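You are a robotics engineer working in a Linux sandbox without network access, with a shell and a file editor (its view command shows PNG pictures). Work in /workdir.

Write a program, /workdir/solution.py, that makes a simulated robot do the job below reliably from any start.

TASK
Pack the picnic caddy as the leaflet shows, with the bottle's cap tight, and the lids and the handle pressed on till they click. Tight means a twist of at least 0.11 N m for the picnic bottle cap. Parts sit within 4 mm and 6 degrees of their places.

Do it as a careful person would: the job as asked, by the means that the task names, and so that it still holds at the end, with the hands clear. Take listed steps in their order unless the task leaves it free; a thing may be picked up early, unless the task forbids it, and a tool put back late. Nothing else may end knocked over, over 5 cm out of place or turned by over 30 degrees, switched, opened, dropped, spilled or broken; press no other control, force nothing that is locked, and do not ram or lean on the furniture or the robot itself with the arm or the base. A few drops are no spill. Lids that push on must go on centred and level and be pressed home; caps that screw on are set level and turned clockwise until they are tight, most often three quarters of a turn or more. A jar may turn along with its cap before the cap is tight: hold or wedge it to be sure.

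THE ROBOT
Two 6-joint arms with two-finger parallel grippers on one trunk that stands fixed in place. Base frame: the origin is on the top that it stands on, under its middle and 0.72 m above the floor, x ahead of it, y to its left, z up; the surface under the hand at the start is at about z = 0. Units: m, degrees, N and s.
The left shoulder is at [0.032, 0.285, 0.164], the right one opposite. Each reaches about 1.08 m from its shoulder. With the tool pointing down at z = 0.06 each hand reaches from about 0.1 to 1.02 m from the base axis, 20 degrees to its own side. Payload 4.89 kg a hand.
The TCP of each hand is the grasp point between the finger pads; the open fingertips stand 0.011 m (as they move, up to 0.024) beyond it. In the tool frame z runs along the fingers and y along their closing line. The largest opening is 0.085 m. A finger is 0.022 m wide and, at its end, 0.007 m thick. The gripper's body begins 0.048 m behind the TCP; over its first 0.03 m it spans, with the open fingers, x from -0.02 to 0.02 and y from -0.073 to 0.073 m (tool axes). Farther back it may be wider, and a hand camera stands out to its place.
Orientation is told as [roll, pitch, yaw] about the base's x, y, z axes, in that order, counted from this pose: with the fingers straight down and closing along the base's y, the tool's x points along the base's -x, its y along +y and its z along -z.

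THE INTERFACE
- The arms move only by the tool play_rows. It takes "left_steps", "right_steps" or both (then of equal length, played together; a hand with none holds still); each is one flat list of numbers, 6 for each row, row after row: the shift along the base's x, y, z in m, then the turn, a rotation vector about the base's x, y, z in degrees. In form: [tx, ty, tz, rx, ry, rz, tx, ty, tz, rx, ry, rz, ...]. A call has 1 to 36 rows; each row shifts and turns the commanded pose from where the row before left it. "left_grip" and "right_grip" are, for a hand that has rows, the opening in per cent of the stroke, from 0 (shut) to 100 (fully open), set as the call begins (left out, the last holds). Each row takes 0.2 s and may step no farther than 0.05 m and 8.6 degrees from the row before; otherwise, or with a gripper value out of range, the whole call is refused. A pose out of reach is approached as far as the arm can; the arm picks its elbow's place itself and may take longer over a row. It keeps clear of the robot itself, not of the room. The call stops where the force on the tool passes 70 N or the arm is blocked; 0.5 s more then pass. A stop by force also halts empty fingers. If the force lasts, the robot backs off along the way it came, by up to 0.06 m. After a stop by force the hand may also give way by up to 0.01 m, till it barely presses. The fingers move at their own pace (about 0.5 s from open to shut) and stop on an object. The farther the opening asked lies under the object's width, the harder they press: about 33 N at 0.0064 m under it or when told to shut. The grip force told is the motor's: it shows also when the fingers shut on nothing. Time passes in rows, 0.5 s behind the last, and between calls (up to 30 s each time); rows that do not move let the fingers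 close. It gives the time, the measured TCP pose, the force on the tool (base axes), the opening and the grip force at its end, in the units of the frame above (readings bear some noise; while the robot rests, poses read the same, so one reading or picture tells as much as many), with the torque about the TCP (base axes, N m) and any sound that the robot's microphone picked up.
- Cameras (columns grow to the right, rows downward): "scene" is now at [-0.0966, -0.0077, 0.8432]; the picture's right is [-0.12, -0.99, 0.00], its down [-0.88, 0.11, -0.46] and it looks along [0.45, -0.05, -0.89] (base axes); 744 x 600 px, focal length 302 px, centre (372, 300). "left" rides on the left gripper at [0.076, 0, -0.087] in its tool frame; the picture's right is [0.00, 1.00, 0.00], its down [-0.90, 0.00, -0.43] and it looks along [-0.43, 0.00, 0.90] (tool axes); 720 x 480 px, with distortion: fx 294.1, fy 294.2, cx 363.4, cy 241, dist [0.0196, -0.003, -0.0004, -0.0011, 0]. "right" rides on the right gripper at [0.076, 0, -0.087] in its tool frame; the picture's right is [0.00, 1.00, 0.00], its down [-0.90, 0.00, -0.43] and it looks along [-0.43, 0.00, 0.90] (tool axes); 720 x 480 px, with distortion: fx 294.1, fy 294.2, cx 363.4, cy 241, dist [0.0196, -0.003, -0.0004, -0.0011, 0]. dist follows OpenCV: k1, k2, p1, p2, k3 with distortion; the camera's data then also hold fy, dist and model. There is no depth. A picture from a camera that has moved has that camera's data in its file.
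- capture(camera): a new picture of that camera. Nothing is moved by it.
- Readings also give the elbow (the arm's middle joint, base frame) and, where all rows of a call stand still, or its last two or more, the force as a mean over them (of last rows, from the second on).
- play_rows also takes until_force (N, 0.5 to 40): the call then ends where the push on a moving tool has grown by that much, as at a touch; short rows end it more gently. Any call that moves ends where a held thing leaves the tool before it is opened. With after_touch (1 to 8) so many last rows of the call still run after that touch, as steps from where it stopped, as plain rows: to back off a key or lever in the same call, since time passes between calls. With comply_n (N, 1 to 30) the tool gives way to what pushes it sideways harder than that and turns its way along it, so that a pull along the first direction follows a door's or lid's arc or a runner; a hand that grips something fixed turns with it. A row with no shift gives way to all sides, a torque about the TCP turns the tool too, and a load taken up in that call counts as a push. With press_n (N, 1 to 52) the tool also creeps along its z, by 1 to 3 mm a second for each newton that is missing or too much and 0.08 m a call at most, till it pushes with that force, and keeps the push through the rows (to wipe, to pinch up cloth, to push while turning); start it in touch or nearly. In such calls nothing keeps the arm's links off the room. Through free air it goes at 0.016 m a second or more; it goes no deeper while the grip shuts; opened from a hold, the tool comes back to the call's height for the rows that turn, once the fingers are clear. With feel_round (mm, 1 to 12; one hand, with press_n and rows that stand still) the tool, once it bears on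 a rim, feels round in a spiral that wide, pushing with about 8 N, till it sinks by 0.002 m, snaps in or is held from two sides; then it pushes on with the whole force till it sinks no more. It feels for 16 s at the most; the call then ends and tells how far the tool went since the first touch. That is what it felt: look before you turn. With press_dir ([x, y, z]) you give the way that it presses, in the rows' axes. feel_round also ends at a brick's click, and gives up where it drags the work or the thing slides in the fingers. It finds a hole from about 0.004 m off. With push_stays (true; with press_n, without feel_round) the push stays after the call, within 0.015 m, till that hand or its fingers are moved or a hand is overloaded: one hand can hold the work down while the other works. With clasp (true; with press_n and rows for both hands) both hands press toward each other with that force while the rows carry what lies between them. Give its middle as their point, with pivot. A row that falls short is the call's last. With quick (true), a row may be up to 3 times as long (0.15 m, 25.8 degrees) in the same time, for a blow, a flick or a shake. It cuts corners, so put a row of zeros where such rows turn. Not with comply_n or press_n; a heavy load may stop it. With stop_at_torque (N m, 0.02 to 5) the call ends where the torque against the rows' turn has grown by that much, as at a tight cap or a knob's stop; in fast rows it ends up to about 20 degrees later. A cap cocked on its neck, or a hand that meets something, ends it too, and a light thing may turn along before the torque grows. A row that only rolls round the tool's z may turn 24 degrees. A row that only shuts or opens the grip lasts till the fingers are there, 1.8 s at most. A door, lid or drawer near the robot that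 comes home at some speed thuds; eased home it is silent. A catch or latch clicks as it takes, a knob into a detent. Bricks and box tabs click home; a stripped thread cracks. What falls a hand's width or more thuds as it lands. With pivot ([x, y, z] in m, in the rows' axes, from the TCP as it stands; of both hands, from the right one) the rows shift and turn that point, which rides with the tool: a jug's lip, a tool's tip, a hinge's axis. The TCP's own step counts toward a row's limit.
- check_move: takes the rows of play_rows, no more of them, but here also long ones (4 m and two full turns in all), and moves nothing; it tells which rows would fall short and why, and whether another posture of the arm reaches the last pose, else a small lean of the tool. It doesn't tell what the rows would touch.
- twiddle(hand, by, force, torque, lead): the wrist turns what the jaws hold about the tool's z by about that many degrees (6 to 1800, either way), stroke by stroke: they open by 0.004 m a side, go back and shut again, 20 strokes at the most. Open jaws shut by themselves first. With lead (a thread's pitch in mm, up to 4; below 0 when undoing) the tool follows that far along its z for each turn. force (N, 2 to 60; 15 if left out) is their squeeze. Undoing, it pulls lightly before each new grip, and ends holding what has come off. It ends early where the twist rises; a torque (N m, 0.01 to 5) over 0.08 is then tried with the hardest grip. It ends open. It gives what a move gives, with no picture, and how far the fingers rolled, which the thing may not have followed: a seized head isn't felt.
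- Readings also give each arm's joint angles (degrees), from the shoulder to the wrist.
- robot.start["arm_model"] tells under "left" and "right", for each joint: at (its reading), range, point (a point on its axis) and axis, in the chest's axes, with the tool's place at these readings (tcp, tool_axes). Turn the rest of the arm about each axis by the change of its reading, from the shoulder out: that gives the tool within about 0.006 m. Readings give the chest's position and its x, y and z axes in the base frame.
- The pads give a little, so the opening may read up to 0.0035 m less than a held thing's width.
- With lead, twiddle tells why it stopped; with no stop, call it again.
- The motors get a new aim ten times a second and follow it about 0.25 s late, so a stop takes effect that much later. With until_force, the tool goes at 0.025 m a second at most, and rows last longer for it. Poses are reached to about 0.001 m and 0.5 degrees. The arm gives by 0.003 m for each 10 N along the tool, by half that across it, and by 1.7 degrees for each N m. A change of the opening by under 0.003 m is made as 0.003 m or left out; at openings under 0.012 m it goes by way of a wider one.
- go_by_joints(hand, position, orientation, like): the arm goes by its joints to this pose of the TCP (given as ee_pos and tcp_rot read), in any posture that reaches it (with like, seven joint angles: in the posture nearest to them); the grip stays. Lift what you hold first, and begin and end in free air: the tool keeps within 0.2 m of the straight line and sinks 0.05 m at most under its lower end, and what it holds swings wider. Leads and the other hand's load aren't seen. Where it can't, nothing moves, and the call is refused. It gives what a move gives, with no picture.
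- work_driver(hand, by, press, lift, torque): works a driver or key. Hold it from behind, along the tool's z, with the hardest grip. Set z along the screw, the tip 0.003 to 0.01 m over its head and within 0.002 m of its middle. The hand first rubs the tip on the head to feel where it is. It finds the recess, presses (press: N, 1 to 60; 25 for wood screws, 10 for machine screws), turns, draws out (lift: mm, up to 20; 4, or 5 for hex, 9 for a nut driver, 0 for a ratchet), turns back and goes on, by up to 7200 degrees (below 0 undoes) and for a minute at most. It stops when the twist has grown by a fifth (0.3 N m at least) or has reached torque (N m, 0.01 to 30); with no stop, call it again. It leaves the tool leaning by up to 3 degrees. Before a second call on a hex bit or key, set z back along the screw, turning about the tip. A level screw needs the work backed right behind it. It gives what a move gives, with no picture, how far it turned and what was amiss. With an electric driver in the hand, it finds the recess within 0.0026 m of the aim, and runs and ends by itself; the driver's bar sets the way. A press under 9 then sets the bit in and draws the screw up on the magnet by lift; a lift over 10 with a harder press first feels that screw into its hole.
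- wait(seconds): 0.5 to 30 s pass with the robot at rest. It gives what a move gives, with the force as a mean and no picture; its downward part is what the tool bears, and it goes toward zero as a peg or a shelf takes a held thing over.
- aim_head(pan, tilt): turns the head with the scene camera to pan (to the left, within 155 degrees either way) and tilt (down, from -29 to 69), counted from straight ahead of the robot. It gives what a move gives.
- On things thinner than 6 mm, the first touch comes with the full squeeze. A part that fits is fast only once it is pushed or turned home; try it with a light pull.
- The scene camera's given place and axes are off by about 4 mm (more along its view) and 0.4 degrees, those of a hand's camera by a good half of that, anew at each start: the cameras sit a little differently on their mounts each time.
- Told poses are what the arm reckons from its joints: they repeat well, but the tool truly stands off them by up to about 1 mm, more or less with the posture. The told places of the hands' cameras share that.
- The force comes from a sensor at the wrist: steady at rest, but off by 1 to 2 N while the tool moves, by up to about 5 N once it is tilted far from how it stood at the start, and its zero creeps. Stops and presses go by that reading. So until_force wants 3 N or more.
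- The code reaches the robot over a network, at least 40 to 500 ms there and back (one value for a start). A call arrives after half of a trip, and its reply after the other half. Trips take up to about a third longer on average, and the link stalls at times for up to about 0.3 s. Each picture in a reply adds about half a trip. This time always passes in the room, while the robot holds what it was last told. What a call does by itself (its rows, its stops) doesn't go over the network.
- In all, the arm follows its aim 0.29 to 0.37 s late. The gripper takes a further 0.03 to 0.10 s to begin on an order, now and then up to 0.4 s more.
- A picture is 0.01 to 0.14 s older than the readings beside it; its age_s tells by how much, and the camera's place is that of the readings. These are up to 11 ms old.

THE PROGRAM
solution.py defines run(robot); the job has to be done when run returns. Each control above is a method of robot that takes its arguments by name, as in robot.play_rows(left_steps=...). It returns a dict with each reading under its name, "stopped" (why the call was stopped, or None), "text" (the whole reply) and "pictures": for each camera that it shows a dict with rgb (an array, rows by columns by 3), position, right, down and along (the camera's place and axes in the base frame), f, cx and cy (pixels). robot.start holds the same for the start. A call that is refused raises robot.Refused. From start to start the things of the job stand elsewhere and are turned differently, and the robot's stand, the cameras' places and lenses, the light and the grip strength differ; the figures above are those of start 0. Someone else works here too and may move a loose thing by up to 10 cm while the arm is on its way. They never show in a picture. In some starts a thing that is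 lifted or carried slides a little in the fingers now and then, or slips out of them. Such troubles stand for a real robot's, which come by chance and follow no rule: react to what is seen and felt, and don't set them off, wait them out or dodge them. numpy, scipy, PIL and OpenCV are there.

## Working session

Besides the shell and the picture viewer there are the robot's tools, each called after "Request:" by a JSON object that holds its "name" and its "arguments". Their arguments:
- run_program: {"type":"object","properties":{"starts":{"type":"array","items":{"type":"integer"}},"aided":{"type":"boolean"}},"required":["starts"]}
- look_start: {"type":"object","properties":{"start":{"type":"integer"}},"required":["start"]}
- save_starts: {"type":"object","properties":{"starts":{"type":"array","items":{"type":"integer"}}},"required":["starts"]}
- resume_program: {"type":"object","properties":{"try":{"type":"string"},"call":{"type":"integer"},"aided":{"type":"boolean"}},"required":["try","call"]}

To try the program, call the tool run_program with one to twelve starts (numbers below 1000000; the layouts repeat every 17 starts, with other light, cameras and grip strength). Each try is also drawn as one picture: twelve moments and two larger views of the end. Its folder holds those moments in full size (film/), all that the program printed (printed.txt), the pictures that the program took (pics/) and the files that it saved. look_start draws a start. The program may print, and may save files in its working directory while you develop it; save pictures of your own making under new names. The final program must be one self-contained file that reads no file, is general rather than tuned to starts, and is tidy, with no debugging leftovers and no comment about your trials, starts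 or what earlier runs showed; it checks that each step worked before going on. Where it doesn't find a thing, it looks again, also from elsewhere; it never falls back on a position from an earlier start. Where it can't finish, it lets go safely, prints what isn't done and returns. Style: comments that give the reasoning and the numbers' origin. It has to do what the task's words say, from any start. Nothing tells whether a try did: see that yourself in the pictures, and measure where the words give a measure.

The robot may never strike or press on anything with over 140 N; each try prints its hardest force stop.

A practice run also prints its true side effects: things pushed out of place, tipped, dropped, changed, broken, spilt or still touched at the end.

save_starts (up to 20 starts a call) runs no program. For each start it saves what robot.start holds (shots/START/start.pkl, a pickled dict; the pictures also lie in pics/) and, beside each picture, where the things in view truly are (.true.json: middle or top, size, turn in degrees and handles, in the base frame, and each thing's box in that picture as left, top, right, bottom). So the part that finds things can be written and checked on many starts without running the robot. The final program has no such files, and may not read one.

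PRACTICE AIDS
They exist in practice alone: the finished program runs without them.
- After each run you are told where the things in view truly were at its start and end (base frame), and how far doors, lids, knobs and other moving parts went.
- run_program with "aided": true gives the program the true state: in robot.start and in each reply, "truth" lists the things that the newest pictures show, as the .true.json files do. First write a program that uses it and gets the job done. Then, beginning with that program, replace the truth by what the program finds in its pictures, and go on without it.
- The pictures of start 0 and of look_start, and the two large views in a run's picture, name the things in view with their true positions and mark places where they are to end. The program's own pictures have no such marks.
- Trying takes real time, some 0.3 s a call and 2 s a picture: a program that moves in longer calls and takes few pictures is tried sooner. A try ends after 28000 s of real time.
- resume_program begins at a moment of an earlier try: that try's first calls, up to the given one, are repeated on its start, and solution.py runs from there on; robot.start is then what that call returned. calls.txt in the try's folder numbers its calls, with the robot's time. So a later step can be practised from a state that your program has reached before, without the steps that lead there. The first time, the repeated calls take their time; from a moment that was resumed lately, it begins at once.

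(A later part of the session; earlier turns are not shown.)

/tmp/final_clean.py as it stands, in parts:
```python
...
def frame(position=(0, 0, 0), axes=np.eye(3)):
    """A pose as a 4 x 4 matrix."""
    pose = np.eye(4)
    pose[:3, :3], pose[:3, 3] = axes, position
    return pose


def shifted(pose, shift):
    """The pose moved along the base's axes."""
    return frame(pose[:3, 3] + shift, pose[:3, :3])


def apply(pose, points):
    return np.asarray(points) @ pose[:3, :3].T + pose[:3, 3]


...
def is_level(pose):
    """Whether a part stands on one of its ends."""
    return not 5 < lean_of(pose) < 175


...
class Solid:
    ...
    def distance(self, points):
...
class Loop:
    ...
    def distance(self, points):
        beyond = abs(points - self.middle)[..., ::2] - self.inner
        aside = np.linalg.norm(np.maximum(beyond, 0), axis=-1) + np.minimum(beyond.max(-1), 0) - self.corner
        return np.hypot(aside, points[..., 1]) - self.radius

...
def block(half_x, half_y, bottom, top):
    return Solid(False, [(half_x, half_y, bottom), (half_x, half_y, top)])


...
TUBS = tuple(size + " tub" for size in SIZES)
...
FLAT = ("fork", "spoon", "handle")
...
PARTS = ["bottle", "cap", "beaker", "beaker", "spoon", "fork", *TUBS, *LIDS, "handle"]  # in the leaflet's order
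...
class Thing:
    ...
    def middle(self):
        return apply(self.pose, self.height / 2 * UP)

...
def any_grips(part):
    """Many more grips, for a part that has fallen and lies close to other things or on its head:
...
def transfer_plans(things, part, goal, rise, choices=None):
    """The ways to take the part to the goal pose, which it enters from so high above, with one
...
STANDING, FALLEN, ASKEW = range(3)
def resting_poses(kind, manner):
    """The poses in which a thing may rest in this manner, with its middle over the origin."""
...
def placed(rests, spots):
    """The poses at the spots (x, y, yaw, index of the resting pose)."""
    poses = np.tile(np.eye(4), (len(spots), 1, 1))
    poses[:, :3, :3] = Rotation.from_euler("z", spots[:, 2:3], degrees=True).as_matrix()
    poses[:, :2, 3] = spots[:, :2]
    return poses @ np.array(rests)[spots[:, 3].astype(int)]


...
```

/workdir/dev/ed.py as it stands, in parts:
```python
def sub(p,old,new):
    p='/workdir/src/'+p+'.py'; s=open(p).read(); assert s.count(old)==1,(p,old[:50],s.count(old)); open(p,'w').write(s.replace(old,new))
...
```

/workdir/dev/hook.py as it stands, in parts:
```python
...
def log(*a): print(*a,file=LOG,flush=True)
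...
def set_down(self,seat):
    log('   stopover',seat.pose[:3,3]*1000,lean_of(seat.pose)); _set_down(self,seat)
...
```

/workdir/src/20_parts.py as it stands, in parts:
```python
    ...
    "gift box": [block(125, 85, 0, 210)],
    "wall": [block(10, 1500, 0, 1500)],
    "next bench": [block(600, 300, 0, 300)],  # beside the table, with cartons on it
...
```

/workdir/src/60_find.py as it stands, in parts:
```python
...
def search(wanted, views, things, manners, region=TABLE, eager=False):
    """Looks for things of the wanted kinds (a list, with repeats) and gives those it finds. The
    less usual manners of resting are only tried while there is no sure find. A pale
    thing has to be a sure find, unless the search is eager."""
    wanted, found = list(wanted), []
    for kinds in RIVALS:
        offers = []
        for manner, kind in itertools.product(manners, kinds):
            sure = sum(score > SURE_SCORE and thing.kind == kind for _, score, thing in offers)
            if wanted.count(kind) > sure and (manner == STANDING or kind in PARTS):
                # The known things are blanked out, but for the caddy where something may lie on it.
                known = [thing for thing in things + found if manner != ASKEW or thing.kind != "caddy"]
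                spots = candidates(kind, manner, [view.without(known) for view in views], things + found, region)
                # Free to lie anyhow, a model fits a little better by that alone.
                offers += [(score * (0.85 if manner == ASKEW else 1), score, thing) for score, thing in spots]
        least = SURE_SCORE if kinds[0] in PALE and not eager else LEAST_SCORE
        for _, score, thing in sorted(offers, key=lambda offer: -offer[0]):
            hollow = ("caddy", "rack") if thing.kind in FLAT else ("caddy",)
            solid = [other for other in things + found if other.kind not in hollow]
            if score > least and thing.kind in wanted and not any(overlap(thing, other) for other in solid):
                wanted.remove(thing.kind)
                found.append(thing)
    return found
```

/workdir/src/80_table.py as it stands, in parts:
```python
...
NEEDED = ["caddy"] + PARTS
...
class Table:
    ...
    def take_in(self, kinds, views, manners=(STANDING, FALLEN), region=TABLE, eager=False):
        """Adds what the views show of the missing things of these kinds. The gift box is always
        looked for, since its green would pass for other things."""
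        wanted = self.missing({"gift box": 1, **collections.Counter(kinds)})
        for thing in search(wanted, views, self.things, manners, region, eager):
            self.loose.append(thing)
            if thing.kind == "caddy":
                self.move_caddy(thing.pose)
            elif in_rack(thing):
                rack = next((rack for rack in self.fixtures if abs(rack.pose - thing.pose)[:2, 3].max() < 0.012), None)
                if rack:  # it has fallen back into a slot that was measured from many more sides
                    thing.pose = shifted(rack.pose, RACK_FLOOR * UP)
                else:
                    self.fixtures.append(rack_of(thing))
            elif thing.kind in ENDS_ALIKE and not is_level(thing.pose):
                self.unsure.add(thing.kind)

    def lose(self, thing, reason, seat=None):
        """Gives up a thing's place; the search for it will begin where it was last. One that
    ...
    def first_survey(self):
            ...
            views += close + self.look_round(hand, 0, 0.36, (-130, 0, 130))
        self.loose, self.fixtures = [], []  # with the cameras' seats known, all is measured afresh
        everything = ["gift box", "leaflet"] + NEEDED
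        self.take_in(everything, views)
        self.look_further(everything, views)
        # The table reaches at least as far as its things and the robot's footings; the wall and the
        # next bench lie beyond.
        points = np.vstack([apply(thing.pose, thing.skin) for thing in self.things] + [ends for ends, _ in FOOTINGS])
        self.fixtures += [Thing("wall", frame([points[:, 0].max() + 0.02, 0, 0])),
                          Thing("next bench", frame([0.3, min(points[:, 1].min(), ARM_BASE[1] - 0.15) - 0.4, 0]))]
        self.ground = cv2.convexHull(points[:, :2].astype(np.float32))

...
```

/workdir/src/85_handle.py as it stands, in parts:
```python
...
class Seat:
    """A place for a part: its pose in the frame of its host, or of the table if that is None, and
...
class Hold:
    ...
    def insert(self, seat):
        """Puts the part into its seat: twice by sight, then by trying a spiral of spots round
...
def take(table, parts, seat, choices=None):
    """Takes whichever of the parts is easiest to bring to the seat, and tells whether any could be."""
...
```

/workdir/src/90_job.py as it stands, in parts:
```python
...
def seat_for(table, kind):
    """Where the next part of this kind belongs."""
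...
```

```bash
cd /workdir && cat src/70_arms.py; cat dev/hook.py | head -70
```

```text
# ======================================================================================
# Driving the robot
# ======================================================================================
class Setback(Exception):
    """Something went otherwise than planned; the step is begun afresh from what is then seen."""

    weight = 1


class Impasse(Setback):
    """Every way has been tried, so one more round is the most that may help."""

    weight = 4


def steps_between(poses):
    """The rows that lead from each pose to the next."""
    turns = Rotation.from_matrix(poses[1:, :3, :3] @ poses[:-1, :3, :3].transpose(0, 2, 1))
    return np.c_[np.diff(poses[:, :3, 3], axis=0), turns.as_rotvec(degrees=True)]


class Arms:
    """The robot's controls in terms of poses and paths, with its latest readings."""

    def __init__(self, robot):
        self.robot, self.readings = robot, robot.start
        self.cameras = {hand: Camera(robot.start["pictures"][hand], self.tool(hand)) for hand in HANDS}
        self.sunk = {}  # after a push: how much deeper than the tool its commanded pose lies
        self.clicks = 0  # how many have been heard

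    def call(self, control, **arguments):
        try:
            self.readings = getattr(self.robot, control)(**arguments)
        except self.robot.Refused as refusal:
            raise Setback(f"the robot refused a move: {refusal}") from refusal
        self.clicks += any(sound in str(self.readings.get("heard")) for sound in ("snap", "click"))
        return self.readings

    def joints(self, hand):
        return np.delete(self.readings[hand + "_joint angles"], 2)  # the third reading is a dummy

    def tool(self, hand):
        turn = Rotation.from_euler("xyz", self.readings[hand + "_tcp_rot"], degrees=True)
        return frame(self.readings[hand + "_ee_pos"], turn.as_matrix() @ TOOL_DOWN)

    def opening(self, hand):
        return self.readings[hand + "_grip_width"]

    def capsules(self, hand):
        """The rest of the robot, as it now stands in this hand's way."""
        return POST + arm_capsules(OTHER[hand], self.joints(OTHER[hand]))

    def rows(self, hand, rows, opening=None, **options):
        """Plays rows of steps and tells why they were stopped, if they were."""
        if opening is not None:
            options[hand + "_grip"] = float(np.clip(100 * opening / STROKE, 0, 100))
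        reply = self.call("play_rows", **{hand + "_steps": np.ravel(rows).tolist()}, **options)
        return reply["stopped"] or next((words for words in ("out of reach", "leant on something")
                                         if words in reply["text"]), None)

    def through(self, hand, poses, opening=None, **options):
        """Takes the tool through the poses, one a row, and lets it come to rest."""
        for batch in np.array_split(poses, np.arange(35, len(poses), 35)):
            start = shifted(self.tool(hand), -self.sunk.pop(hand, 0) * UP)
            stopped = self.rows(hand, steps_between(np.array([start, *batch, batch[-1]])), opening, **options)
            if stopped:
                return stopped
        return None

    def straight(self, hand, goal, step=0.012, opening=None, **options):
        """Takes the tool to the goal in a straight line, in steps of at most that length."""
        start = self.tool(hand)
        shift, turn = goal[:3, 3] - start[:3, 3], Rotation.from_matrix(goal[:3, :3] @ start[:3, :3].T)
        count = int(max(np.linalg.norm(shift) / step, np.degrees(turn.magnitude()) / 3)) + 1
        poses = [frame(start[:3, 3] + share * shift, (turn ** share).as_matrix() @ start[:3, :3])
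                 for share in np.arange(1, count + 1) / count]
        return self.through(hand, poses, opening, **options)

    def allows(self, hand, *paths):
        """Whether the robot, which keeps its own distance from itself, would follow these paths
        of joint angles one after the other."""
        picked = [path[np.linspace(-1, len(path) - 1, 36 // len(paths) + 1).astype(int)[1:]] for path in paths]
        poses = np.array([self.tool(hand), *arm_chain(hand, np.vstack(picked))[0]])
        try:
            reply = self.robot.check_move(**{hand + "_steps": steps_between(poses).ravel().tolist()})
        except self.robot.Refused:
            return False
        return "fall short" not in reply["text"]

    def follow(self, sweep, path):
        """Plays a path of joint angles: at 0.2 m/s in the open, and down to a third of that where
        room is tight, because the arm lags behind its rows and so cuts corners."""
        if abs(path[-1] - path[0]).max() < 0.5:
            return
        poses = arm_chain(sweep.hand, path)[0]
        shifts, turns = np.linalg.norm(steps_between(poses).reshape(-1, 2, 3), axis=2).T
        rows = np.max([shifts / 0.04, turns / 7, abs(np.diff(path, axis=0)).max(1) / 9], axis=0)
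        tight = 1 - sweep.slack(path).min(1).clip(0) / sweep.AMPLE
        clock = np.r_[0, np.cumsum(rows * (1 + tight[1:] + tight[:-1]))]
        middles = np.arange(np.ceil(clock[-1]) + 2) + 0.5
        ticks = np.cumsum(np.minimum(np.minimum(middles, middles[::-1]) / 2, 1))  # eased over two rows at each end
        ticks *= clock[-1] / ticks[-1]
        joints = np.stack([np.interp(ticks, clock, angles) for angles in path.T], 1)
        stopped = self.through(sweep.hand, arm_chain(sweep.hand, joints)[0])
        if stopped:
            raise Setback(f"the {sweep.hand} arm was stopped on its way: {stopped}")

    def set_opening(self, hand, opening):
        self.rows(hand, np.zeros((2, 6)), opening)

    def press(self, hand, force, rows, **options):
        """Plays rows while pushing straight down. Arm and pads give by 0.4 mm a newton."""
        stopped = self.rows(hand, rows, press_n=force, press_dir=[0, 0, -1], **options)
        self.sunk[hand] = 0 if stopped else 0.0004 * force  # a stop sets the command to where the tool is
        return stopped

    def look(self, hand):
        picture = self.robot.capture(camera=hand)["pictures"][hand]
        own = arm_capsules(hand, self.joints(hand))[:4]
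        return View(self.cameras[hand], picture, self.tool(hand), self.opening(hand), self.capsules(hand) + own)
import pickle,time,re,os
KIND={'picnic caddy':'caddy','small picnic tub':'small tub','medium picnic tub':'medium tub','large picnic tub':'large tub','picnic bottle':'bottle','picnic beaker':'beaker','picnic fork':'fork','picnic spoon':'spoon','small tub lid':'small lid','medium tub lid':'medium lid','large tub lid':'large lid','picnic bottle cap':'cap','caddy handle':'handle','leaflet':'leaflet','picnic gift box':'gift box'}
np.set_printoptions(precision=2,suppress=True,linewidth=200)
LOG=open('log.txt','w'); SHOTS=[]; T0=time.time()
def log(*a): print(*a,file=LOG,flush=True)
class Spy:
    def __init__(s,r): s.r=r; s.start=r.start; s.Refused=r.Refused; s.n=RESUME['n'] if RESUME else 0; s.last=r.start; s.truth=[]; s.tag=''
    def __getattr__(s,name):
        def f(**a):
            s.n+=1; r=getattr(s.r,name)(**a)
            if name=='capture':
                c=a['camera']; p=dict(r['pictures'][c]); p['rgb']=cv2.imencode('.png',p['rgb'])[1]
                s.truth=[dict(t,kind=KIND.get(t['name'])) for t in r.get('truth') or []]
                SHOTS.append(dict(cam=c,tag=s.tag,pic=p,state={k:v for k,v in s.last.items() if k not in('pictures','text','truth','arm_model')},truth=s.truth,n=s.n))
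                log(f'#{s.n} capture {c} shot{len(SHOTS)-1}')
            elif name!='check_move':
                s.last=r; h=a.get('hand') or ('left' if 'left_steps' in a else 'right')
                o={k:(round(v,3) if isinstance(v,float) else v) for k,v in a.items() if 'steps' not in k and k!='hand'}
                extra={k:v for k,v in r.items() if k not in s.start and k not in('truth','taken') and 'mean' not in k and 'joints allow' not in k}
                log(f"#{s.n} t={r['time_s']:.0f} {name[:5]} {h[0]} n={len(a.get(h+'_steps',[]))//6} {o or ''} p={np.array(r[h+'_ee_pos'])*1000} F={np.array(r[h+'_force'])} T={np.array(r[h+'_ft_torque'])} w={r[h+'_grip_width']*1000:.1f}/{r[h+'_finger_force']:.0f}",'STOP '+r['stopped'][:60] if r['stopped'] else '',{k:v for k,v in extra.items() if 'stopped' not in k} or '',np.array(r[h+'_mean force']) if h+'_mean force' in r and 'press_n' in a else '')
                for l in r['text'].split('\n'):
                    if not re.match(r'(time_s|left_|right_|chest|head pan|truth|\w+ joints allow)',l) and l.strip() and len(l)<400 and not l.startswith('stopped') and l.split(':')[0] not in extra: log('     |',l)
            return r
        return f
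_fit=fit
def fit(thing,views,things,doubt,*a,**k):
    r=_fit(thing,views,things,doubt,*a,**k)
    if len(views)==1 or k.get('calibrate'):
        B=k.get('basis') if k.get('basis') is not None else (a[1] if len(a)>1 else thing.pose)
        m=apply(r[0],thing.height/2*UP); d=(m-thing.middle)@B[:3,:3]*1000
        rv=Rotation.from_matrix(r[0][:3,:3]@thing.pose[:3,:3].T).as_rotvec(degrees=True)@B[:3,:3]
        tr=[(m-np.array(t['centre']))*1000 for t in SPY.truth if t['kind']==thing.kind]
        if r[2]: log(f'     fit {thing.kind} d={d} r={rv} share={r[1]:.2f} n={r[2]}',f'err={min(tr,key=np.linalg.norm).round(1)}' if tr else '')
        if len(views)==1: SHOTS[-1].setdefault('fits',[]).append(dict(kind=thing.kind,before=thing.pose,after=r[0],doubt=doubt,basis=B,share=r[1],n=r[2])); SHOTS[-1]['seat']=views[0].camera.seat; SHOTS[-1]['things']=[(t.kind,t.pose) for t in things]
    return r
_run=run
def run(robot):
    global SPY
    SPY=Spy(robot)
    if RESUME:
        SPY.start=SPY.last=dict(robot.wait(seconds=0.5),pictures={h:robot.capture(camera=h)['pictures'][h] for h in HANDS}); SPY.n+=3
    try: _run(SPY)
    finally:
        pickle.dump(dict(shots=SHOTS,truth=[]),open('data.pkl','wb')); print(f'calls {SPY.n} shots {len(SHOTS)} sim {SPY.last["time_s"]:.0f}s real {time.time()-T0:.0f}s')

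def dump_state(table,k):
    if os.path.exists(f"state{k}.pkl"): k=f"{k}_{SPY.n}"
    pickle.dump(dict(loose=[(t.kind,t.pose) for t in table.loose],packed=[(t.kind,t.pose,s) for t,s in table.packed.items()],fixtures=[(t.kind,t.pose) for t in table.fixtures],ground=table.ground,
      seats={h:c.seat for h,c in table.arms.cameras.items()},greys={h:c.greys for h,c in table.arms.cameras.items()},n=SPY.n,k=k,fast=[t.kind for t in table.fast]),open(f'state{k}.pkl','wb'))
_work=work
def work(table):
    R=RESUME
    if R:
        table.loose=[Thing(*t) for t in R['loose']]; table.fixtures=[Thing(*t) for t in R['fixtures']]; table.packed={Thing(k,p):s for k,p,s in R['packed']}
        for h,c in table.arms.cameras.items(): c.seat=R['seats'][h]; c.greys=R['greys'][h]
        table.ground=R['ground']; table.fast={t for t in table.packed if t.kind in R['fast']}
    _work(table)
def logged(f,words):
    def g(table,a):
        SPY.tag=getattr(a,'kind',a); log('==',words,'the',SPY.tag); dump_state(table,len(steps_left(table))); return f(table,a)
    return g
pack,tighten,press_home=logged(pack,'pack'),logged(tighten,'tighten'),logged(press_home,'press')
_print=print
def print(*a,**k):
    _print(*a,**k)
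    if str(a[0]).startswith('Setback: '): log('SETBACK',a[0][9:-1])
_find_paths=find_paths
def find_paths(plan,*a):
    r=_find_paths(plan,*a)
    if r: log('   plan',plan.hand,'lean',plan.grip.lean,'cost',round(plan.cost,2))
```

```bash
cd /workdir; sed -n 1,75p src/20_parts.py | grep -n "def distance" -A16 | head -50; grep -n "class Thing" -A45 src/20_parts.py
```

```text
13:    def distance(self, points):
14-        x, y, z = np.moveaxis(points - self.offset, -1, 0)
15-        half_x = np.interp(z, self.z, self.half_x)
16-        if self.is_round:
17-            beyond = [np.hypot(x, y) - half_x]
18-        else:
19-            beyond = [abs(x) - half_x, abs(y) - np.interp(z, self.z, self.half_y)]
20-        beyond = np.array(beyond + [np.maximum(self.z[0] - z, z - self.z[-1])])
21-        return np.linalg.norm(np.maximum(beyond, 0), axis=0) + np.minimum(beyond.max(0), 0)
22-
23-    def skin(self):
24-        """Points on the solid's sides, at most 12 mm apart in height."""
25-        z = np.linspace(self.z[0], self.z[-1], int(np.ptp(self.z) / 0.012) + 2)
26-        angles = np.radians(np.arange(0, 360, 22.5))
27-        ring = np.stack([np.cos(angles), np.sin(angles)], 1)
28-        if not self.is_round:
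29-            ring /= abs(ring).max(1, keepdims=True)
--
52:    def distance(self, points):
53-        beyond = abs(points - self.middle)[..., ::2] - self.inner
54-        aside = np.linalg.norm(np.maximum(beyond, 0), axis=-1) + np.minimum(beyond.max(-1), 0) - self.corner
55-        return np.hypot(aside, points[..., 1]) - self.radius
56-
57-    def skin(self):
58-        across = np.array([0.0, 1.0, 0.0])
59-        return np.vstack([self.line + self.radius * out for out in (across, -across, np.cross(across, self.tangents))])
60-
61-
62-def lathe(*profile):
63-    return Solid(True, [(radius, radius, z) for radius, z in profile])
64-
65-
66-def block(half_x, half_y, bottom, top):
67-    return Solid(False, [(half_x, half_y, bottom), (half_x, half_y, top)])
68-
109:class Thing:
110-    def __init__(self, kind, pose):
111-        self.kind, self.pose, self.shape = kind, pose, SHAPES[kind]
112-        self.is_round = self.shape[0].is_round
113-        self.height = self.shape[-1].z[-1]
114-        self.skin = np.vstack([solid.skin() for solid in self.shape])
115-        self.bound = np.linalg.norm(self.skin - self.height / 2 * UP, axis=1).max()
116-
117-    @property
118-    def middle(self):
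119-        return apply(self.pose, self.height / 2 * UP)
120-
121-    def distance(self, points, far=0.1):
122-        """Signed distance of points from the thing; beyond far it is not worked out."""
123-        result = np.full(points.shape[:-1], far)
124-        near = ((points - self.middle) ** 2).sum(-1) < (self.bound + far) ** 2
125-        if near.any():
126-            local = (points[near] - self.pose[:3, 3]) @ self.pose[:3, :3]
127-            result[near] = np.min([solid.distance(local) for solid in self.shape], 0)
128-        return result
```

```bash
cd /workdir && rm -rf src_bak11 && cp -r src src_bak11
cp /tmp/final_v2.py dev/final_v2.py; cat dev/drop2.py; cat dev/ed.py; cat build.py; sed -n 70,90p dev/hook.py
```

```text
# dev only: lets parts fall as early as the chance slips do; a step that cannot be done is skipped
DROPS=None
_carry=Hold.carry; _follow=Arms.follow; _lift=Hold.lift; _fetch=fetch
def rng():
    global DROPS,RNG
    if DROPS is None:
        RNG=np.random.default_rng(); ks=['spoon','fork']+[str(k) for k in RNG.choice(PARTS,6,replace=False)]
        DROPS={k:(0 if RNG.random()<0.45 else RNG.uniform(0.05,0.6)) for k in ks}; log('DROPS',DROPS)
    return RNG
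def let_fall(self,poses):
    a=self.arms; h=self.hand; log('DROP',self.part.kind); a.through(h,poses,self.grip.width+0.005); a.set_opening(h,max(self.grip.width-0.008,0)); SPY.wait(seconds=2.0)
    SPY.capture(camera=h); log('    true',[(t['kind'],t['centre'],t['yaw'],t['tilt']) for t in SPY.truth if t['kind']==self.part.kind])
def lift(self,height):
    rng()
    if DROPS.get(self.part.kind)!=0: return _lift(self,height)
    del DROPS[self.part.kind]; _lift(self,RNG.uniform(0.03,0.055)); let_fall(self,[shifted(self.arms.tool(self.hand),z*UP) for z in (0.008,0.016)]); self.track()
def carry(self,seat):
    if self.part.kind not in DROPS: return _carry(self,seat)
    f=DROPS.pop(self.part.kind)
    def follow(a,sweep,path):
        Arms.follow=_follow; k=max(int(len(path)*f),2); _follow(a,sweep,path[:k]); let_fall(self,arm_chain(self.hand,path[k:k+4])[0])
    Arms.follow=follow
    try: _carry(self,seat)
    finally: Arms.follow=_follow
def fetch(table,kind,seat):
    try: _fetch(table,kind,seat)
    except Setback as e:
        if 'no way to take' in str(e): dump_state(table,'_'+kind.replace(' ','')); [(PARTS.remove(k),NEEDED.remove(k)) for k in {kind,kind.replace('tub','lid')}]; log('SETBACK SKIPPED',kind)
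        raise
Hold.carry=carry; Hold.lift=lift
def sub(p,old,new):
    p='/workdir/src/'+p+'.py'; s=open(p).read(); assert s.count(old)==1,(p,old[:50],s.count(old)); open(p,'w').write(s.replace(old,new))
def between(p,a,b,new):
    p='/workdir/src/'+p+'.py'; s=open(p).read(); assert s.count(a)==1,(a,s.count(a)); i=s.index(a); j=s.index(b,i) if b else len(s); open(p,'w').write(s[:i]+new+s[j:])
import glob,sys,pickle,base64
s=''.join(open(f).read() for f in sorted(glob.glob('/workdir/src/*.py')))
a=sys.argv[1:]; st=[f for f in a if f.endswith('.pkl')]
if a:
    if st:
        b=open(st[0],'rb').read(); print('call',pickle.loads(b)['n']); s+=f'\nimport pickle,base64\nRESUME=pickle.loads(base64.b64decode({base64.b64encode(b)!r}))\n'
    else: s+='\nRESUME=None\n'
for f in a:
    if f not in st: s+='\n\n'+open('/workdir/dev/'+f).read()
open('/workdir/solution.py','w').write(s); compile(s,'solution.py','exec'); print(len(s.split('\n')),'lines')
    if r: log('   plan',plan.hand,'lean',plan.grip.lean,'cost',round(plan.cost,2))
    return r
_lower=Hold.lower; _set_down=Hold.set_down
def lower(self,spot,depth):
    r=_lower(self,spot,depth); log('   short',(self.part.pose[:3,3]-spot)*1000); return r
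def set_down(self,seat):
    log('   stopover',seat.pose[:3,3]*1000,lean_of(seat.pose)); _set_down(self,seat)
Hold.lower=lower; Hold.set_down=set_down
_press=Arms.press
def press(self,hand,force,rows,**k):
    a=clockwise_roll(self,hand); r=_press(self,hand,force,rows,**k)
    if k: log('   cap turned',clockwise_roll(self,hand)-a,'z',self.tool(hand)[2,3]*1000,r)
    return r
Arms.press=press
_search=search; _candidates=candidates; O=[]
def candidates(*a):
    r=_candidates(*a); O.extend(r); return r
def search(wanted,views,things,manners,region=TABLE,eager=False):
    O.clear(); t=time.time(); F=_search(wanted,views,things,manners,region,eager)
    log('   search',wanted,len(views),f'{time.time()-t:.0f}s',[(f.kind,(f.middle*1000).round(),round(lean_of(f.pose))) for f in F] if len(F)<4 else (len(F),'least',[(float(round(s,2)),t.kind) for s,t in sorted(O,key=lambda o:o[0]) if t in F][:3]))
    if ASKEW in manners: log('   offers',[(float(round(s,2)),t.kind,(t.middle*1000).round().tolist(),round(lean_of(t.pose))) for s,t in sorted(O,key=lambda o:-o[0])[:4]])
```

```bash
cd /workdir && cat > /tmp/e.py <<'E'
import sys; sys.path.insert(0,'/workdir/dev')
from ed import *
sub('20_parts','"wall": [block(10, 1500, 0, 1500)],','"wall": [block(200, 1500, 0, 1500)],')
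sub('80_table','frame([points[:, 0].max() + 0.02, 0, 0])','frame([points[:, 0].max() + 0.21, 0, 0])')
sub('60_find','''            hollow = ("caddy", "rack") if thing.kind in FLAT else ("caddy",)
            solid = [other for other in things + found if other.kind not in hollow]
''','''            # A part may reach into the caddy or a rack, and past where the wall was guessed to be.
            passable = ("caddy", "wall", "rack") if thing.kind in FLAT else ("caddy", "wall")
            solid = [other for other in things + found if other.kind not in passable]
''')
sub('80_table','''            self.loose.append(thing)
            if thing.kind == "caddy":
''','''            self.loose.append(thing)
            for wall in (fixture for fixture in self.fixtures if fixture.kind == "wall"):  # it is behind all things
                wall.pose[0, 3] -= min(wall.distance(apply(thing.pose, thing.skin)).min(), 0)
            if thing.kind == "caddy":
''')
E
python /tmp/e.py && cat > dev/wall.py <<'E'
# dev only: lays parts against the true wall, then tells the program that they fell near the caddy; packs only those
WALLED=None
_pack=pack
def pack(table,kind):
    global WALLED,RNG
    if WALLED is None:
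        RNG=np.random.default_rng(); WALLED=[str(RNG.choice(['bottle','beaker'])),str(RNG.choice(TUBS)),str(RNG.choice(TUBS))]
        keep=set(WALLED); 
        for k in list(PARTS):
            if k not in keep: PARTS.remove(k); NEEDED.remove(k)
        log('WALLED',WALLED); return
    if kind in WALLED:
        while kind in WALLED: WALLED.remove(kind)
        box=[t for t in table.things if t.kind=='gift box'][0]; wall=[t for t in table.fixtures if t.kind=='wall'][0]; old=wall.pose.copy()
        wx=box.pose[0,3]+0.115; wall.pose=frame([wx+0.2,0,0])
        part=[p for p in table.loose if p.kind==kind][0]; others=[t for t in table.things if t is not part]
        rest=[r for r in resting_poses(kind,FALLEN) if not is_level(r)][0]
        for _ in range(60):
            pose=placed([rest],np.array([[0,RNG.uniform(-0.45,0.6),RNG.uniform(-180,180),0]]))[0]
            pose=shifted(pose,[wx-0.002-apply(pose,part.skin)[:,0].max(),0,0])
            if min(t.distance(apply(pose,part.skin)).min() for t in others if t is not wall)<0.02: continue
            stop=Seat(None,pose)
            if transfer_plans(others,part,pose,stop.rise,any_grips(part)) and take(table,[part],stop,any_grips(part)):
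                table.hold.set_down(stop); SPY.capture(camera='right'); SPY.capture(camera='left')
                log('DROP at wall',kind,part.middle*1000,part.pose[:3,2],'wall',wx,'guess',old[0,3]-0.2)
                wall.pose=old; part.pose=frame([0.5,part.middle[1]/2,0.1])
                raise table.lose(part,'was laid at the wall',seat_for(table,kind))
        wall.pose=old
    return _pack(table,kind)
E
python build.py hook.py wall.py; awk 'length>120' src/*.py
```

```text
2219 lines
```

Request:
{"name": "run_program", "arguments": {"starts": [219,8,3,12], "aided": true}}

```text
start 219: the program ran to its end; ended at 1253 s after 438 calls; force stops 0; side effects: none; picture: runs/043_start219/film.png
truly, at the start (base frame, m): picnic caddy middle [0.289, -0.136, 0.018], turned 130.0 degrees; small picnic tub middle [0.539, 0.343, 0.025], turned -175.0 degrees; medium picnic tub middle [0.401, 0.171, 0.03], turned 78.0 degrees; large picnic tub middle [0.328, 0.285, 0.035], turned 73.0 degrees; picnic bottle middle [0.506, -0.055, 0.083], turned 129.0 degrees; picnic beaker middle [0.509, -0.165, 0.034], turned -69.0 degrees; picnic beaker middle [0.42, 0.071, 0.034], turned -176.0 degrees; picnic fork middle [0.282, -0.406, 0.074], turned -90.0 degrees; picnic spoon middle [0.278, -0.354, 0.073], turned -90.0 degrees; small tub lid middle [0.243, 0.208, 0.007], turned 174.0 degrees; medium tub lid middle [0.177, 0.095, 0.007], turned -136.0 degrees; picnic bottle cap middle [0.35, -0.497, 0.011], turned -112.0 degrees; caddy handle middle [0.42, -0.4, 0.108], turned -90.0 degrees; leaflet middle [0.685, 0.234, 0.133], turned -89.0 degrees; picnic gift box middle [0.71, -0.55, 0.105], turned -86.0 degrees
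truly, at the end (base frame, m): picnic caddy middle [0.289, -0.136, 0.018], turned 130.0 degrees; small picnic tub middle [0.374, -0.169, 0.031], turned -89.0 degrees; medium picnic tub middle [0.401, 0.171, 0.03], turned 78.0 degrees; large picnic tub middle [0.271, -0.047, 0.041], turned 31.0 degrees; picnic bottle middle [0.31, -0.224, 0.089], turned 25.0 degrees; picnic beaker middle [0.509, -0.165, 0.034], turned -69.0 degrees; picnic beaker middle [0.42, 0.071, 0.034], turned -176.0 degrees; picnic fork middle [0.282, -0.406, 0.074], turned -90.0 degrees; picnic spoon middle [0.278, -0.354, 0.073], turned -90.0 degrees; small tub lid middle [0.243, 0.208, 0.007], turned 174.0 degrees; medium tub lid middle [0.177, 0.095, 0.007], turned -136.0 degrees; picnic bottle cap middle [0.35, -0.497, 0.011], turned -112.0 degrees; caddy handle middle [0.42, -0.4, 0.108], turned -90.0 degrees
Setback: the bottle was laid at the wall.
Setback: the small tub was laid at the wall.
Setback: the large tub was laid at the wall.
The caddy is packed.
calls 438 shots 115 sim 1253s real 1980s

start 8: the program ran to its end; ended at 1213 s after 492 calls; force stops 0; side effects: none; picture: runs/043_start8/film.png
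truly, at the start (base frame, m): picnic caddy middle [0.278, -0.11, 0.018], turned -179.0 degrees; small picnic tub middle [0.332, 0.043, 0.025], turned 12.0 degrees; medium picnic tub middle [0.296, 0.282, 0.03], turned 171.0 degrees; large picnic tub middle [0.441, 0.048, 0.035], turned -162.0 degrees; picnic bottle middle [0.539, -0.272, 0.083], turned -11.0 degrees; picnic beaker middle [0.348, 0.193, 0.034], turned -135.0 degrees; small tub lid middle [0.41, 0.299, 0.007], turned -84.0 degrees; medium tub lid middle [0.485, 0.203, 0.007], turned -103.0 degrees; large tub lid middle [0.42, 0.384, 0.007], turned 77.0 degrees; picnic bottle cap middle [0.545, -0.474, 0.011], turned 150.0 degrees; caddy handle middle [0.42, -0.4, 0.108], turned -90.0 degrees; leaflet middle [0.667, 0.264, 0.133], turned -92.0 degrees; tumbler shipping case middle [0.7, -1.04, 0.068], turned -87.0 degrees; picnic gift box middle [0.71, -0.55, 0.105], turned -86.0 degrees
truly, at the end (base frame, m): picnic caddy middle [0.278, -0.11, 0.018], turned -180.0 degrees; small picnic tub middle [0.332, 0.043, 0.025], turned 12.0 degrees; medium picnic tub middle [0.278, -0.067, 0.036], turned 56.0 degrees; large picnic tub middle [0.441, 0.048, 0.035], turned -162.0 degrees; picnic bottle middle [0.539, -0.272, 0.083], turned -11.0 degrees; picnic beaker middle [0.199, -0.151, 0.04], turned 117.0 degrees; picnic beaker middle [0.199, -0.151, 0.077], turned -57.0 degrees; picnic fork middle [0.282, -0.406, 0.074], turned -90.0 degrees; picnic spoon middle [0.278, -0.354, 0.073], turned -90.0 degrees; small tub lid middle [0.41, 0.299, 0.007], turned -84.0 degrees; medium tub lid middle [0.485, 0.203, 0.007], turned -103.0 degrees; large tub lid middle [0.42, 0.384, 0.007], turned 77.0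 degrees; picnic bottle cap middle [0.545, -0.474, 0.011], turned 150.0 degrees; caddy handle middle [0.42, -0.4, 0.108], turned -90.0 degrees
Setback: the beaker was laid at the wall.
Setback: the beaker does not go into its place.
Setback: the beaker does not go into its place.
Setback: the medium tub was laid at the wall.
Setback: the medium tub is not where it was.
The caddy is packed.
calls 492 shots 82 sim 1213s real 1135s

start 3: the program ran to its end; ended at 999 s after 355 calls; force stops 0; side effects: none; picture: runs/043_start3/film.png
truly, at the start (base frame, m): picnic caddy middle [0.319, -0.044, 0.018], turned 10.0 degrees; small picnic tub middle [0.429, 0.129, 0.025], turned 90.0 degrees; medium picnic tub middle [0.346, 0.328, 0.03], turned 117.0 degrees; large picnic tub middle [0.305, 0.138, 0.035], turned -92.0 degrees; picnic bottle middle [0.424, -0.203, 0.083], turned -100.0 degrees; picnic beaker middle [0.511, 0.047, 0.034], turned 131.0 degrees; picnic fork middle [0.282, -0.456, 0.074], turned -90.0 degrees; picnic spoon middle [0.278, -0.404, 0.073], turned -90.0 degrees; small tub lid middle [0.505, 0.223, 0.007], turned 86.0 degrees; medium tub lid middle [0.18, 0.139, 0.007], turned 2.0 degrees; large tub lid middle [0.173, 0.296, 0.007], turned 1.0 degrees; picnic bottle cap middle [0.315, -0.29, 0.011], turned 23.0 degrees; caddy handle middle [0.42, -0.45, 0.108], turned -90.0 degrees; leaflet middle [0.668, 0.211, 0.133], turned -92.0 degrees; picnic gift box middle [0.71, -0.6, 0.105], turned -86.0 degrees
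truly, at the end (base frame, m): picnic caddy middle [0.319, -0.044, 0.018], turned 10.0 degrees; small picnic tub middle [0.247, -0.1, 0.031], turned 63.0 degrees; medium picnic tub middle [0.326, -0.087, 0.036], turned 66.0 degrees; large picnic tub middle [0.305, 0.138, 0.035], turned -92.0 degrees; picnic bottle middle [0.424, -0.203, 0.083], turned -100.0 degrees; picnic beaker middle [0.391, 0.009, 0.04], turned 172.0 degrees; picnic beaker middle [0.391, 0.009, 0.077], turned -155.0 degrees; picnic fork middle [0.282, -0.456, 0.074], turned -90.0 degrees; picnic spoon middle [0.278, -0.404, 0.073], turned -90.0 degrees; small tub lid middle [0.505, 0.223, 0.007], turned 86.0 degrees; medium tub lid middle [0.18, 0.139, 0.007], turned 2.0 degrees; large tub lid middle [0.173, 0.296, 0.007], turned 1.0 degrees; picnic bottle cap middle [0.315, -0.29, 0.011], turned 23.0 degrees; caddy handle middle [0.42, -0.45, 0.108], turned -90.0 degrees
Setback: the beaker was laid at the wall.
Setback: the beaker is not where it was.
Setback: the small tub was laid at the wall.
Setback: the medium tub was laid at the wall.
The caddy is packed.
calls 355 shots 85 sim 999s real 1027s

start 12: the program ran to its end; ended at 1209 s after 455 calls; force stops 0; side effects: none; picture: runs/043_start12/film.png
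truly, at the start (base frame, m): picnic caddy middle [0.437, -0.225, 0.018], turned 89.0 degrees; small picnic tub middle [0.213, -0.305, 0.025], turned -93.0 degrees; medium picnic tub middle [0.433, 0.135, 0.03], turned 124.0 degrees; large picnic tub middle [0.387, 0.039, 0.035], turned -140.0 degrees; picnic bottle middle [0.144, -0.516, 0.083], turned -141.0 degrees; picnic beaker middle [0.295, -0.424, 0.034], turned -48.0 degrees; picnic beaker middle [0.251, -0.15, 0.034], turned -32.0 degrees; picnic fork middle [0.282, -0.556, 0.074], turned -90.0 degrees; picnic spoon middle [0.278, -0.504, 0.073], turned -90.0 degrees; small tub lid middle [0.41, 0.256, 0.007], turned 59.0 degrees; medium tub lid middle [0.136, 0.06, 0.007], turned 31.0 degrees; large tub lid middle [0.219, 0.226, 0.007], turned 114.0 degrees; picnic bottle cap middle [0.603, -0.34, 0.011], turned 49.0 degrees; caddy handle middle [0.42, -0.55, 0.108], turned -90.0 degrees; leaflet middle [0.671, 0.072, 0.133], turned -81.0 degrees
truly, at the end (base frame, m): picnic caddy middle [0.437, -0.225, 0.018], turned 89.0 degrees; small picnic tub middle [0.479, -0.305, 0.031], turned -49.0 degrees; medium picnic tub middle [0.433, 0.135, 0.03], turned 124.0 degrees; large picnic tub middle [0.482, -0.145, 0.041], turned 74.0 degrees; picnic bottle middle [0.144, -0.516, 0.083], turned -141.0 degrees; picnic beaker middle [0.399, -0.144, 0.04], turned -10.0 degrees; picnic beaker middle [0.399, -0.144, 0.077], turned 151.0 degrees; picnic fork middle [0.282, -0.556, 0.074], turned -90.0 degrees; picnic spoon middle [0.278, -0.504, 0.073], turned -90.0 degrees; small tub lid middle [0.41, 0.256, 0.007], turned 59.0 degrees; medium tub lid middle [0.136, 0.06, 0.007], turned 31.0 degrees; large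 tub lid middle [0.219, 0.226, 0.007], turned 114.0 degrees; picnic bottle cap middle [0.603, -0.34, 0.011], turned 49.0 degrees; caddy handle middle [0.42, -0.55, 0.108], turned -90.0 degrees
Setback: the beaker was laid at the wall.
Setback: the small tub was laid at the wall.
Setback: the small tub is not where it was.
Setback: the large tub was laid at the wall.
The caddy is packed.
calls 455 shots 112 sim 1209s real 1346s
```

```bash
cd /workdir; ./sm 043 | cut -c1-900; grep -h "DROP at wall" runs/043*/log.txt | cut -c1-150; grep -c "leant on" runs/043*/log.txt
```

```text
-- runs/043_start12
 <l45> =>83 z-2 DROP !!the beaker was laid at the wall;beaker <r20> z28 z1;beaker <l90> =>83 z0 <r60> z2 <l45> =>89 z-1 DROP !!the small tub was laid at the wall;small tub <l90> !!the small tub is not where it was;small tub <l32> =>0 z1 <r0> <r0> z0 <l-45> =>89 z0 DROP !!the large tub was laid at the wall;large tub <l-60> =>0 z1 <l0> <r0> z0
-- runs/043_start219
 <r45> =>89 z-1 DROP !!the bottle was laid at the wall;bottle <r60> z31 z6 <r45> =>89 z2 DROP !!the small tub was laid at the wall;small tub <r45> =>0 z1 <r0> <r0> z1 <l45> =>89 z-1 DROP !!the large tub was laid at the wall;large tub <l60> =>0 z1 <l0> <l0> z0
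-- runs/043_start3
 <l45> =>83 z-3 DROP !!the beaker was laid at the wall;beaker <r20> !!the beaker is not where it was;beaker <r20> z0;beaker <l45> z1 <r45> =>89 z0 DROP !!the small tub was laid at the wall;small tub <r45> =>0 z2 <r0> <r0> z0 <r45> =>89 z-1 DROP !!the medium tub was laid at the wall;medium tub <r60> =>0 z1 <r0> <r0> z-1
-- runs/043_start8
 <r-45> =>83 z0 DROP !!the beaker was laid at the wall;beaker <r45> z31 z31 z30 z30 z30 z30 z30 z30 z30 z31 z30 z29 z31 z30 z31 z30 =>0 z1 !!the beaker does not go into its place;beaker <r45> z31 z30 z30 z29 z31 z30 z30 z30 z30 z31 z30 z29 z32 z29 z31 z30 =>0 z1 !!the beaker does not go into its place;beaker <r-45> z0;beaker <r-60> z0 <l45> =>89 z-1 DROP !!the medium tub was laid at the wall;medium tub <l32> !!the medium tub is not where it was;medium tub <l45> =>0 z2 <r0> <r0> z0
DROP at wall beaker [788.06 436.3   27.42] [-0.41  0.91  0.12] wall 0.8257497787967917 guess 0.8143532235854527
DROP at wall small tub [791.43 323.57  21.2 ] [-0.72  0.7   0.  ] wall 0.8257497787967917 guess 0.8260706875175141
DROP at wall large tub [782.67 426.52  27.2 ] [-0.96 -0.28  0.  ] wall 0.8257497787967917 guess 0.8260706875175141
DROP at wall bottle [ 737.16 -234.08   27.9 ] [-0.92  0.39  0.  ] wall 0.8261800964639928 guess 0.8145231355605504
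DROP at wall small tub [ 790.79 -359.34   21.2 ] [-0.76  0.65  0.  ] wall 0.8261800964639928 guess 0.8241423732357491
DROP at wall large tub [779.98 599.67  27.2 ] [-0.76 -0.65  0.  ] wall 0.8261800964639928 guess 0.8245694344672099
DROP at wall beaker [782.92 503.96  27.42] [-0.82  0.55  0.12] wall 0.8256717385835242 guess 0.814116236999445
DROP at wall small tub [ 793.02 -134.1    21.2 ] [-0.92  0.4   0.  ] wall 0.8256717385835242 guess 0.8248362505534237
DROP at wall medium tub [ 786.85 -248.36   24.2 ] [-0.54  0.84  0.  ] wall 0.8256717385835242 guess 0.8248362505534237
DROP at wall beaker [787.14 -74.57  27.42] [-0.99  0.02  0.12] wall 0.8255164672724518 guess 0.8141258087220877
DROP at wall medium tub [792.76 585.91  24.2 ] [-1.    0.05  0.  ] wall 0.8255164672724518 guess 0.8227871748771272
runs/043_start12/log.txt:0
runs/043_start219/log.txt:0
runs/043_start3/log.txt:0
runs/043_start8/log.txt:0
```

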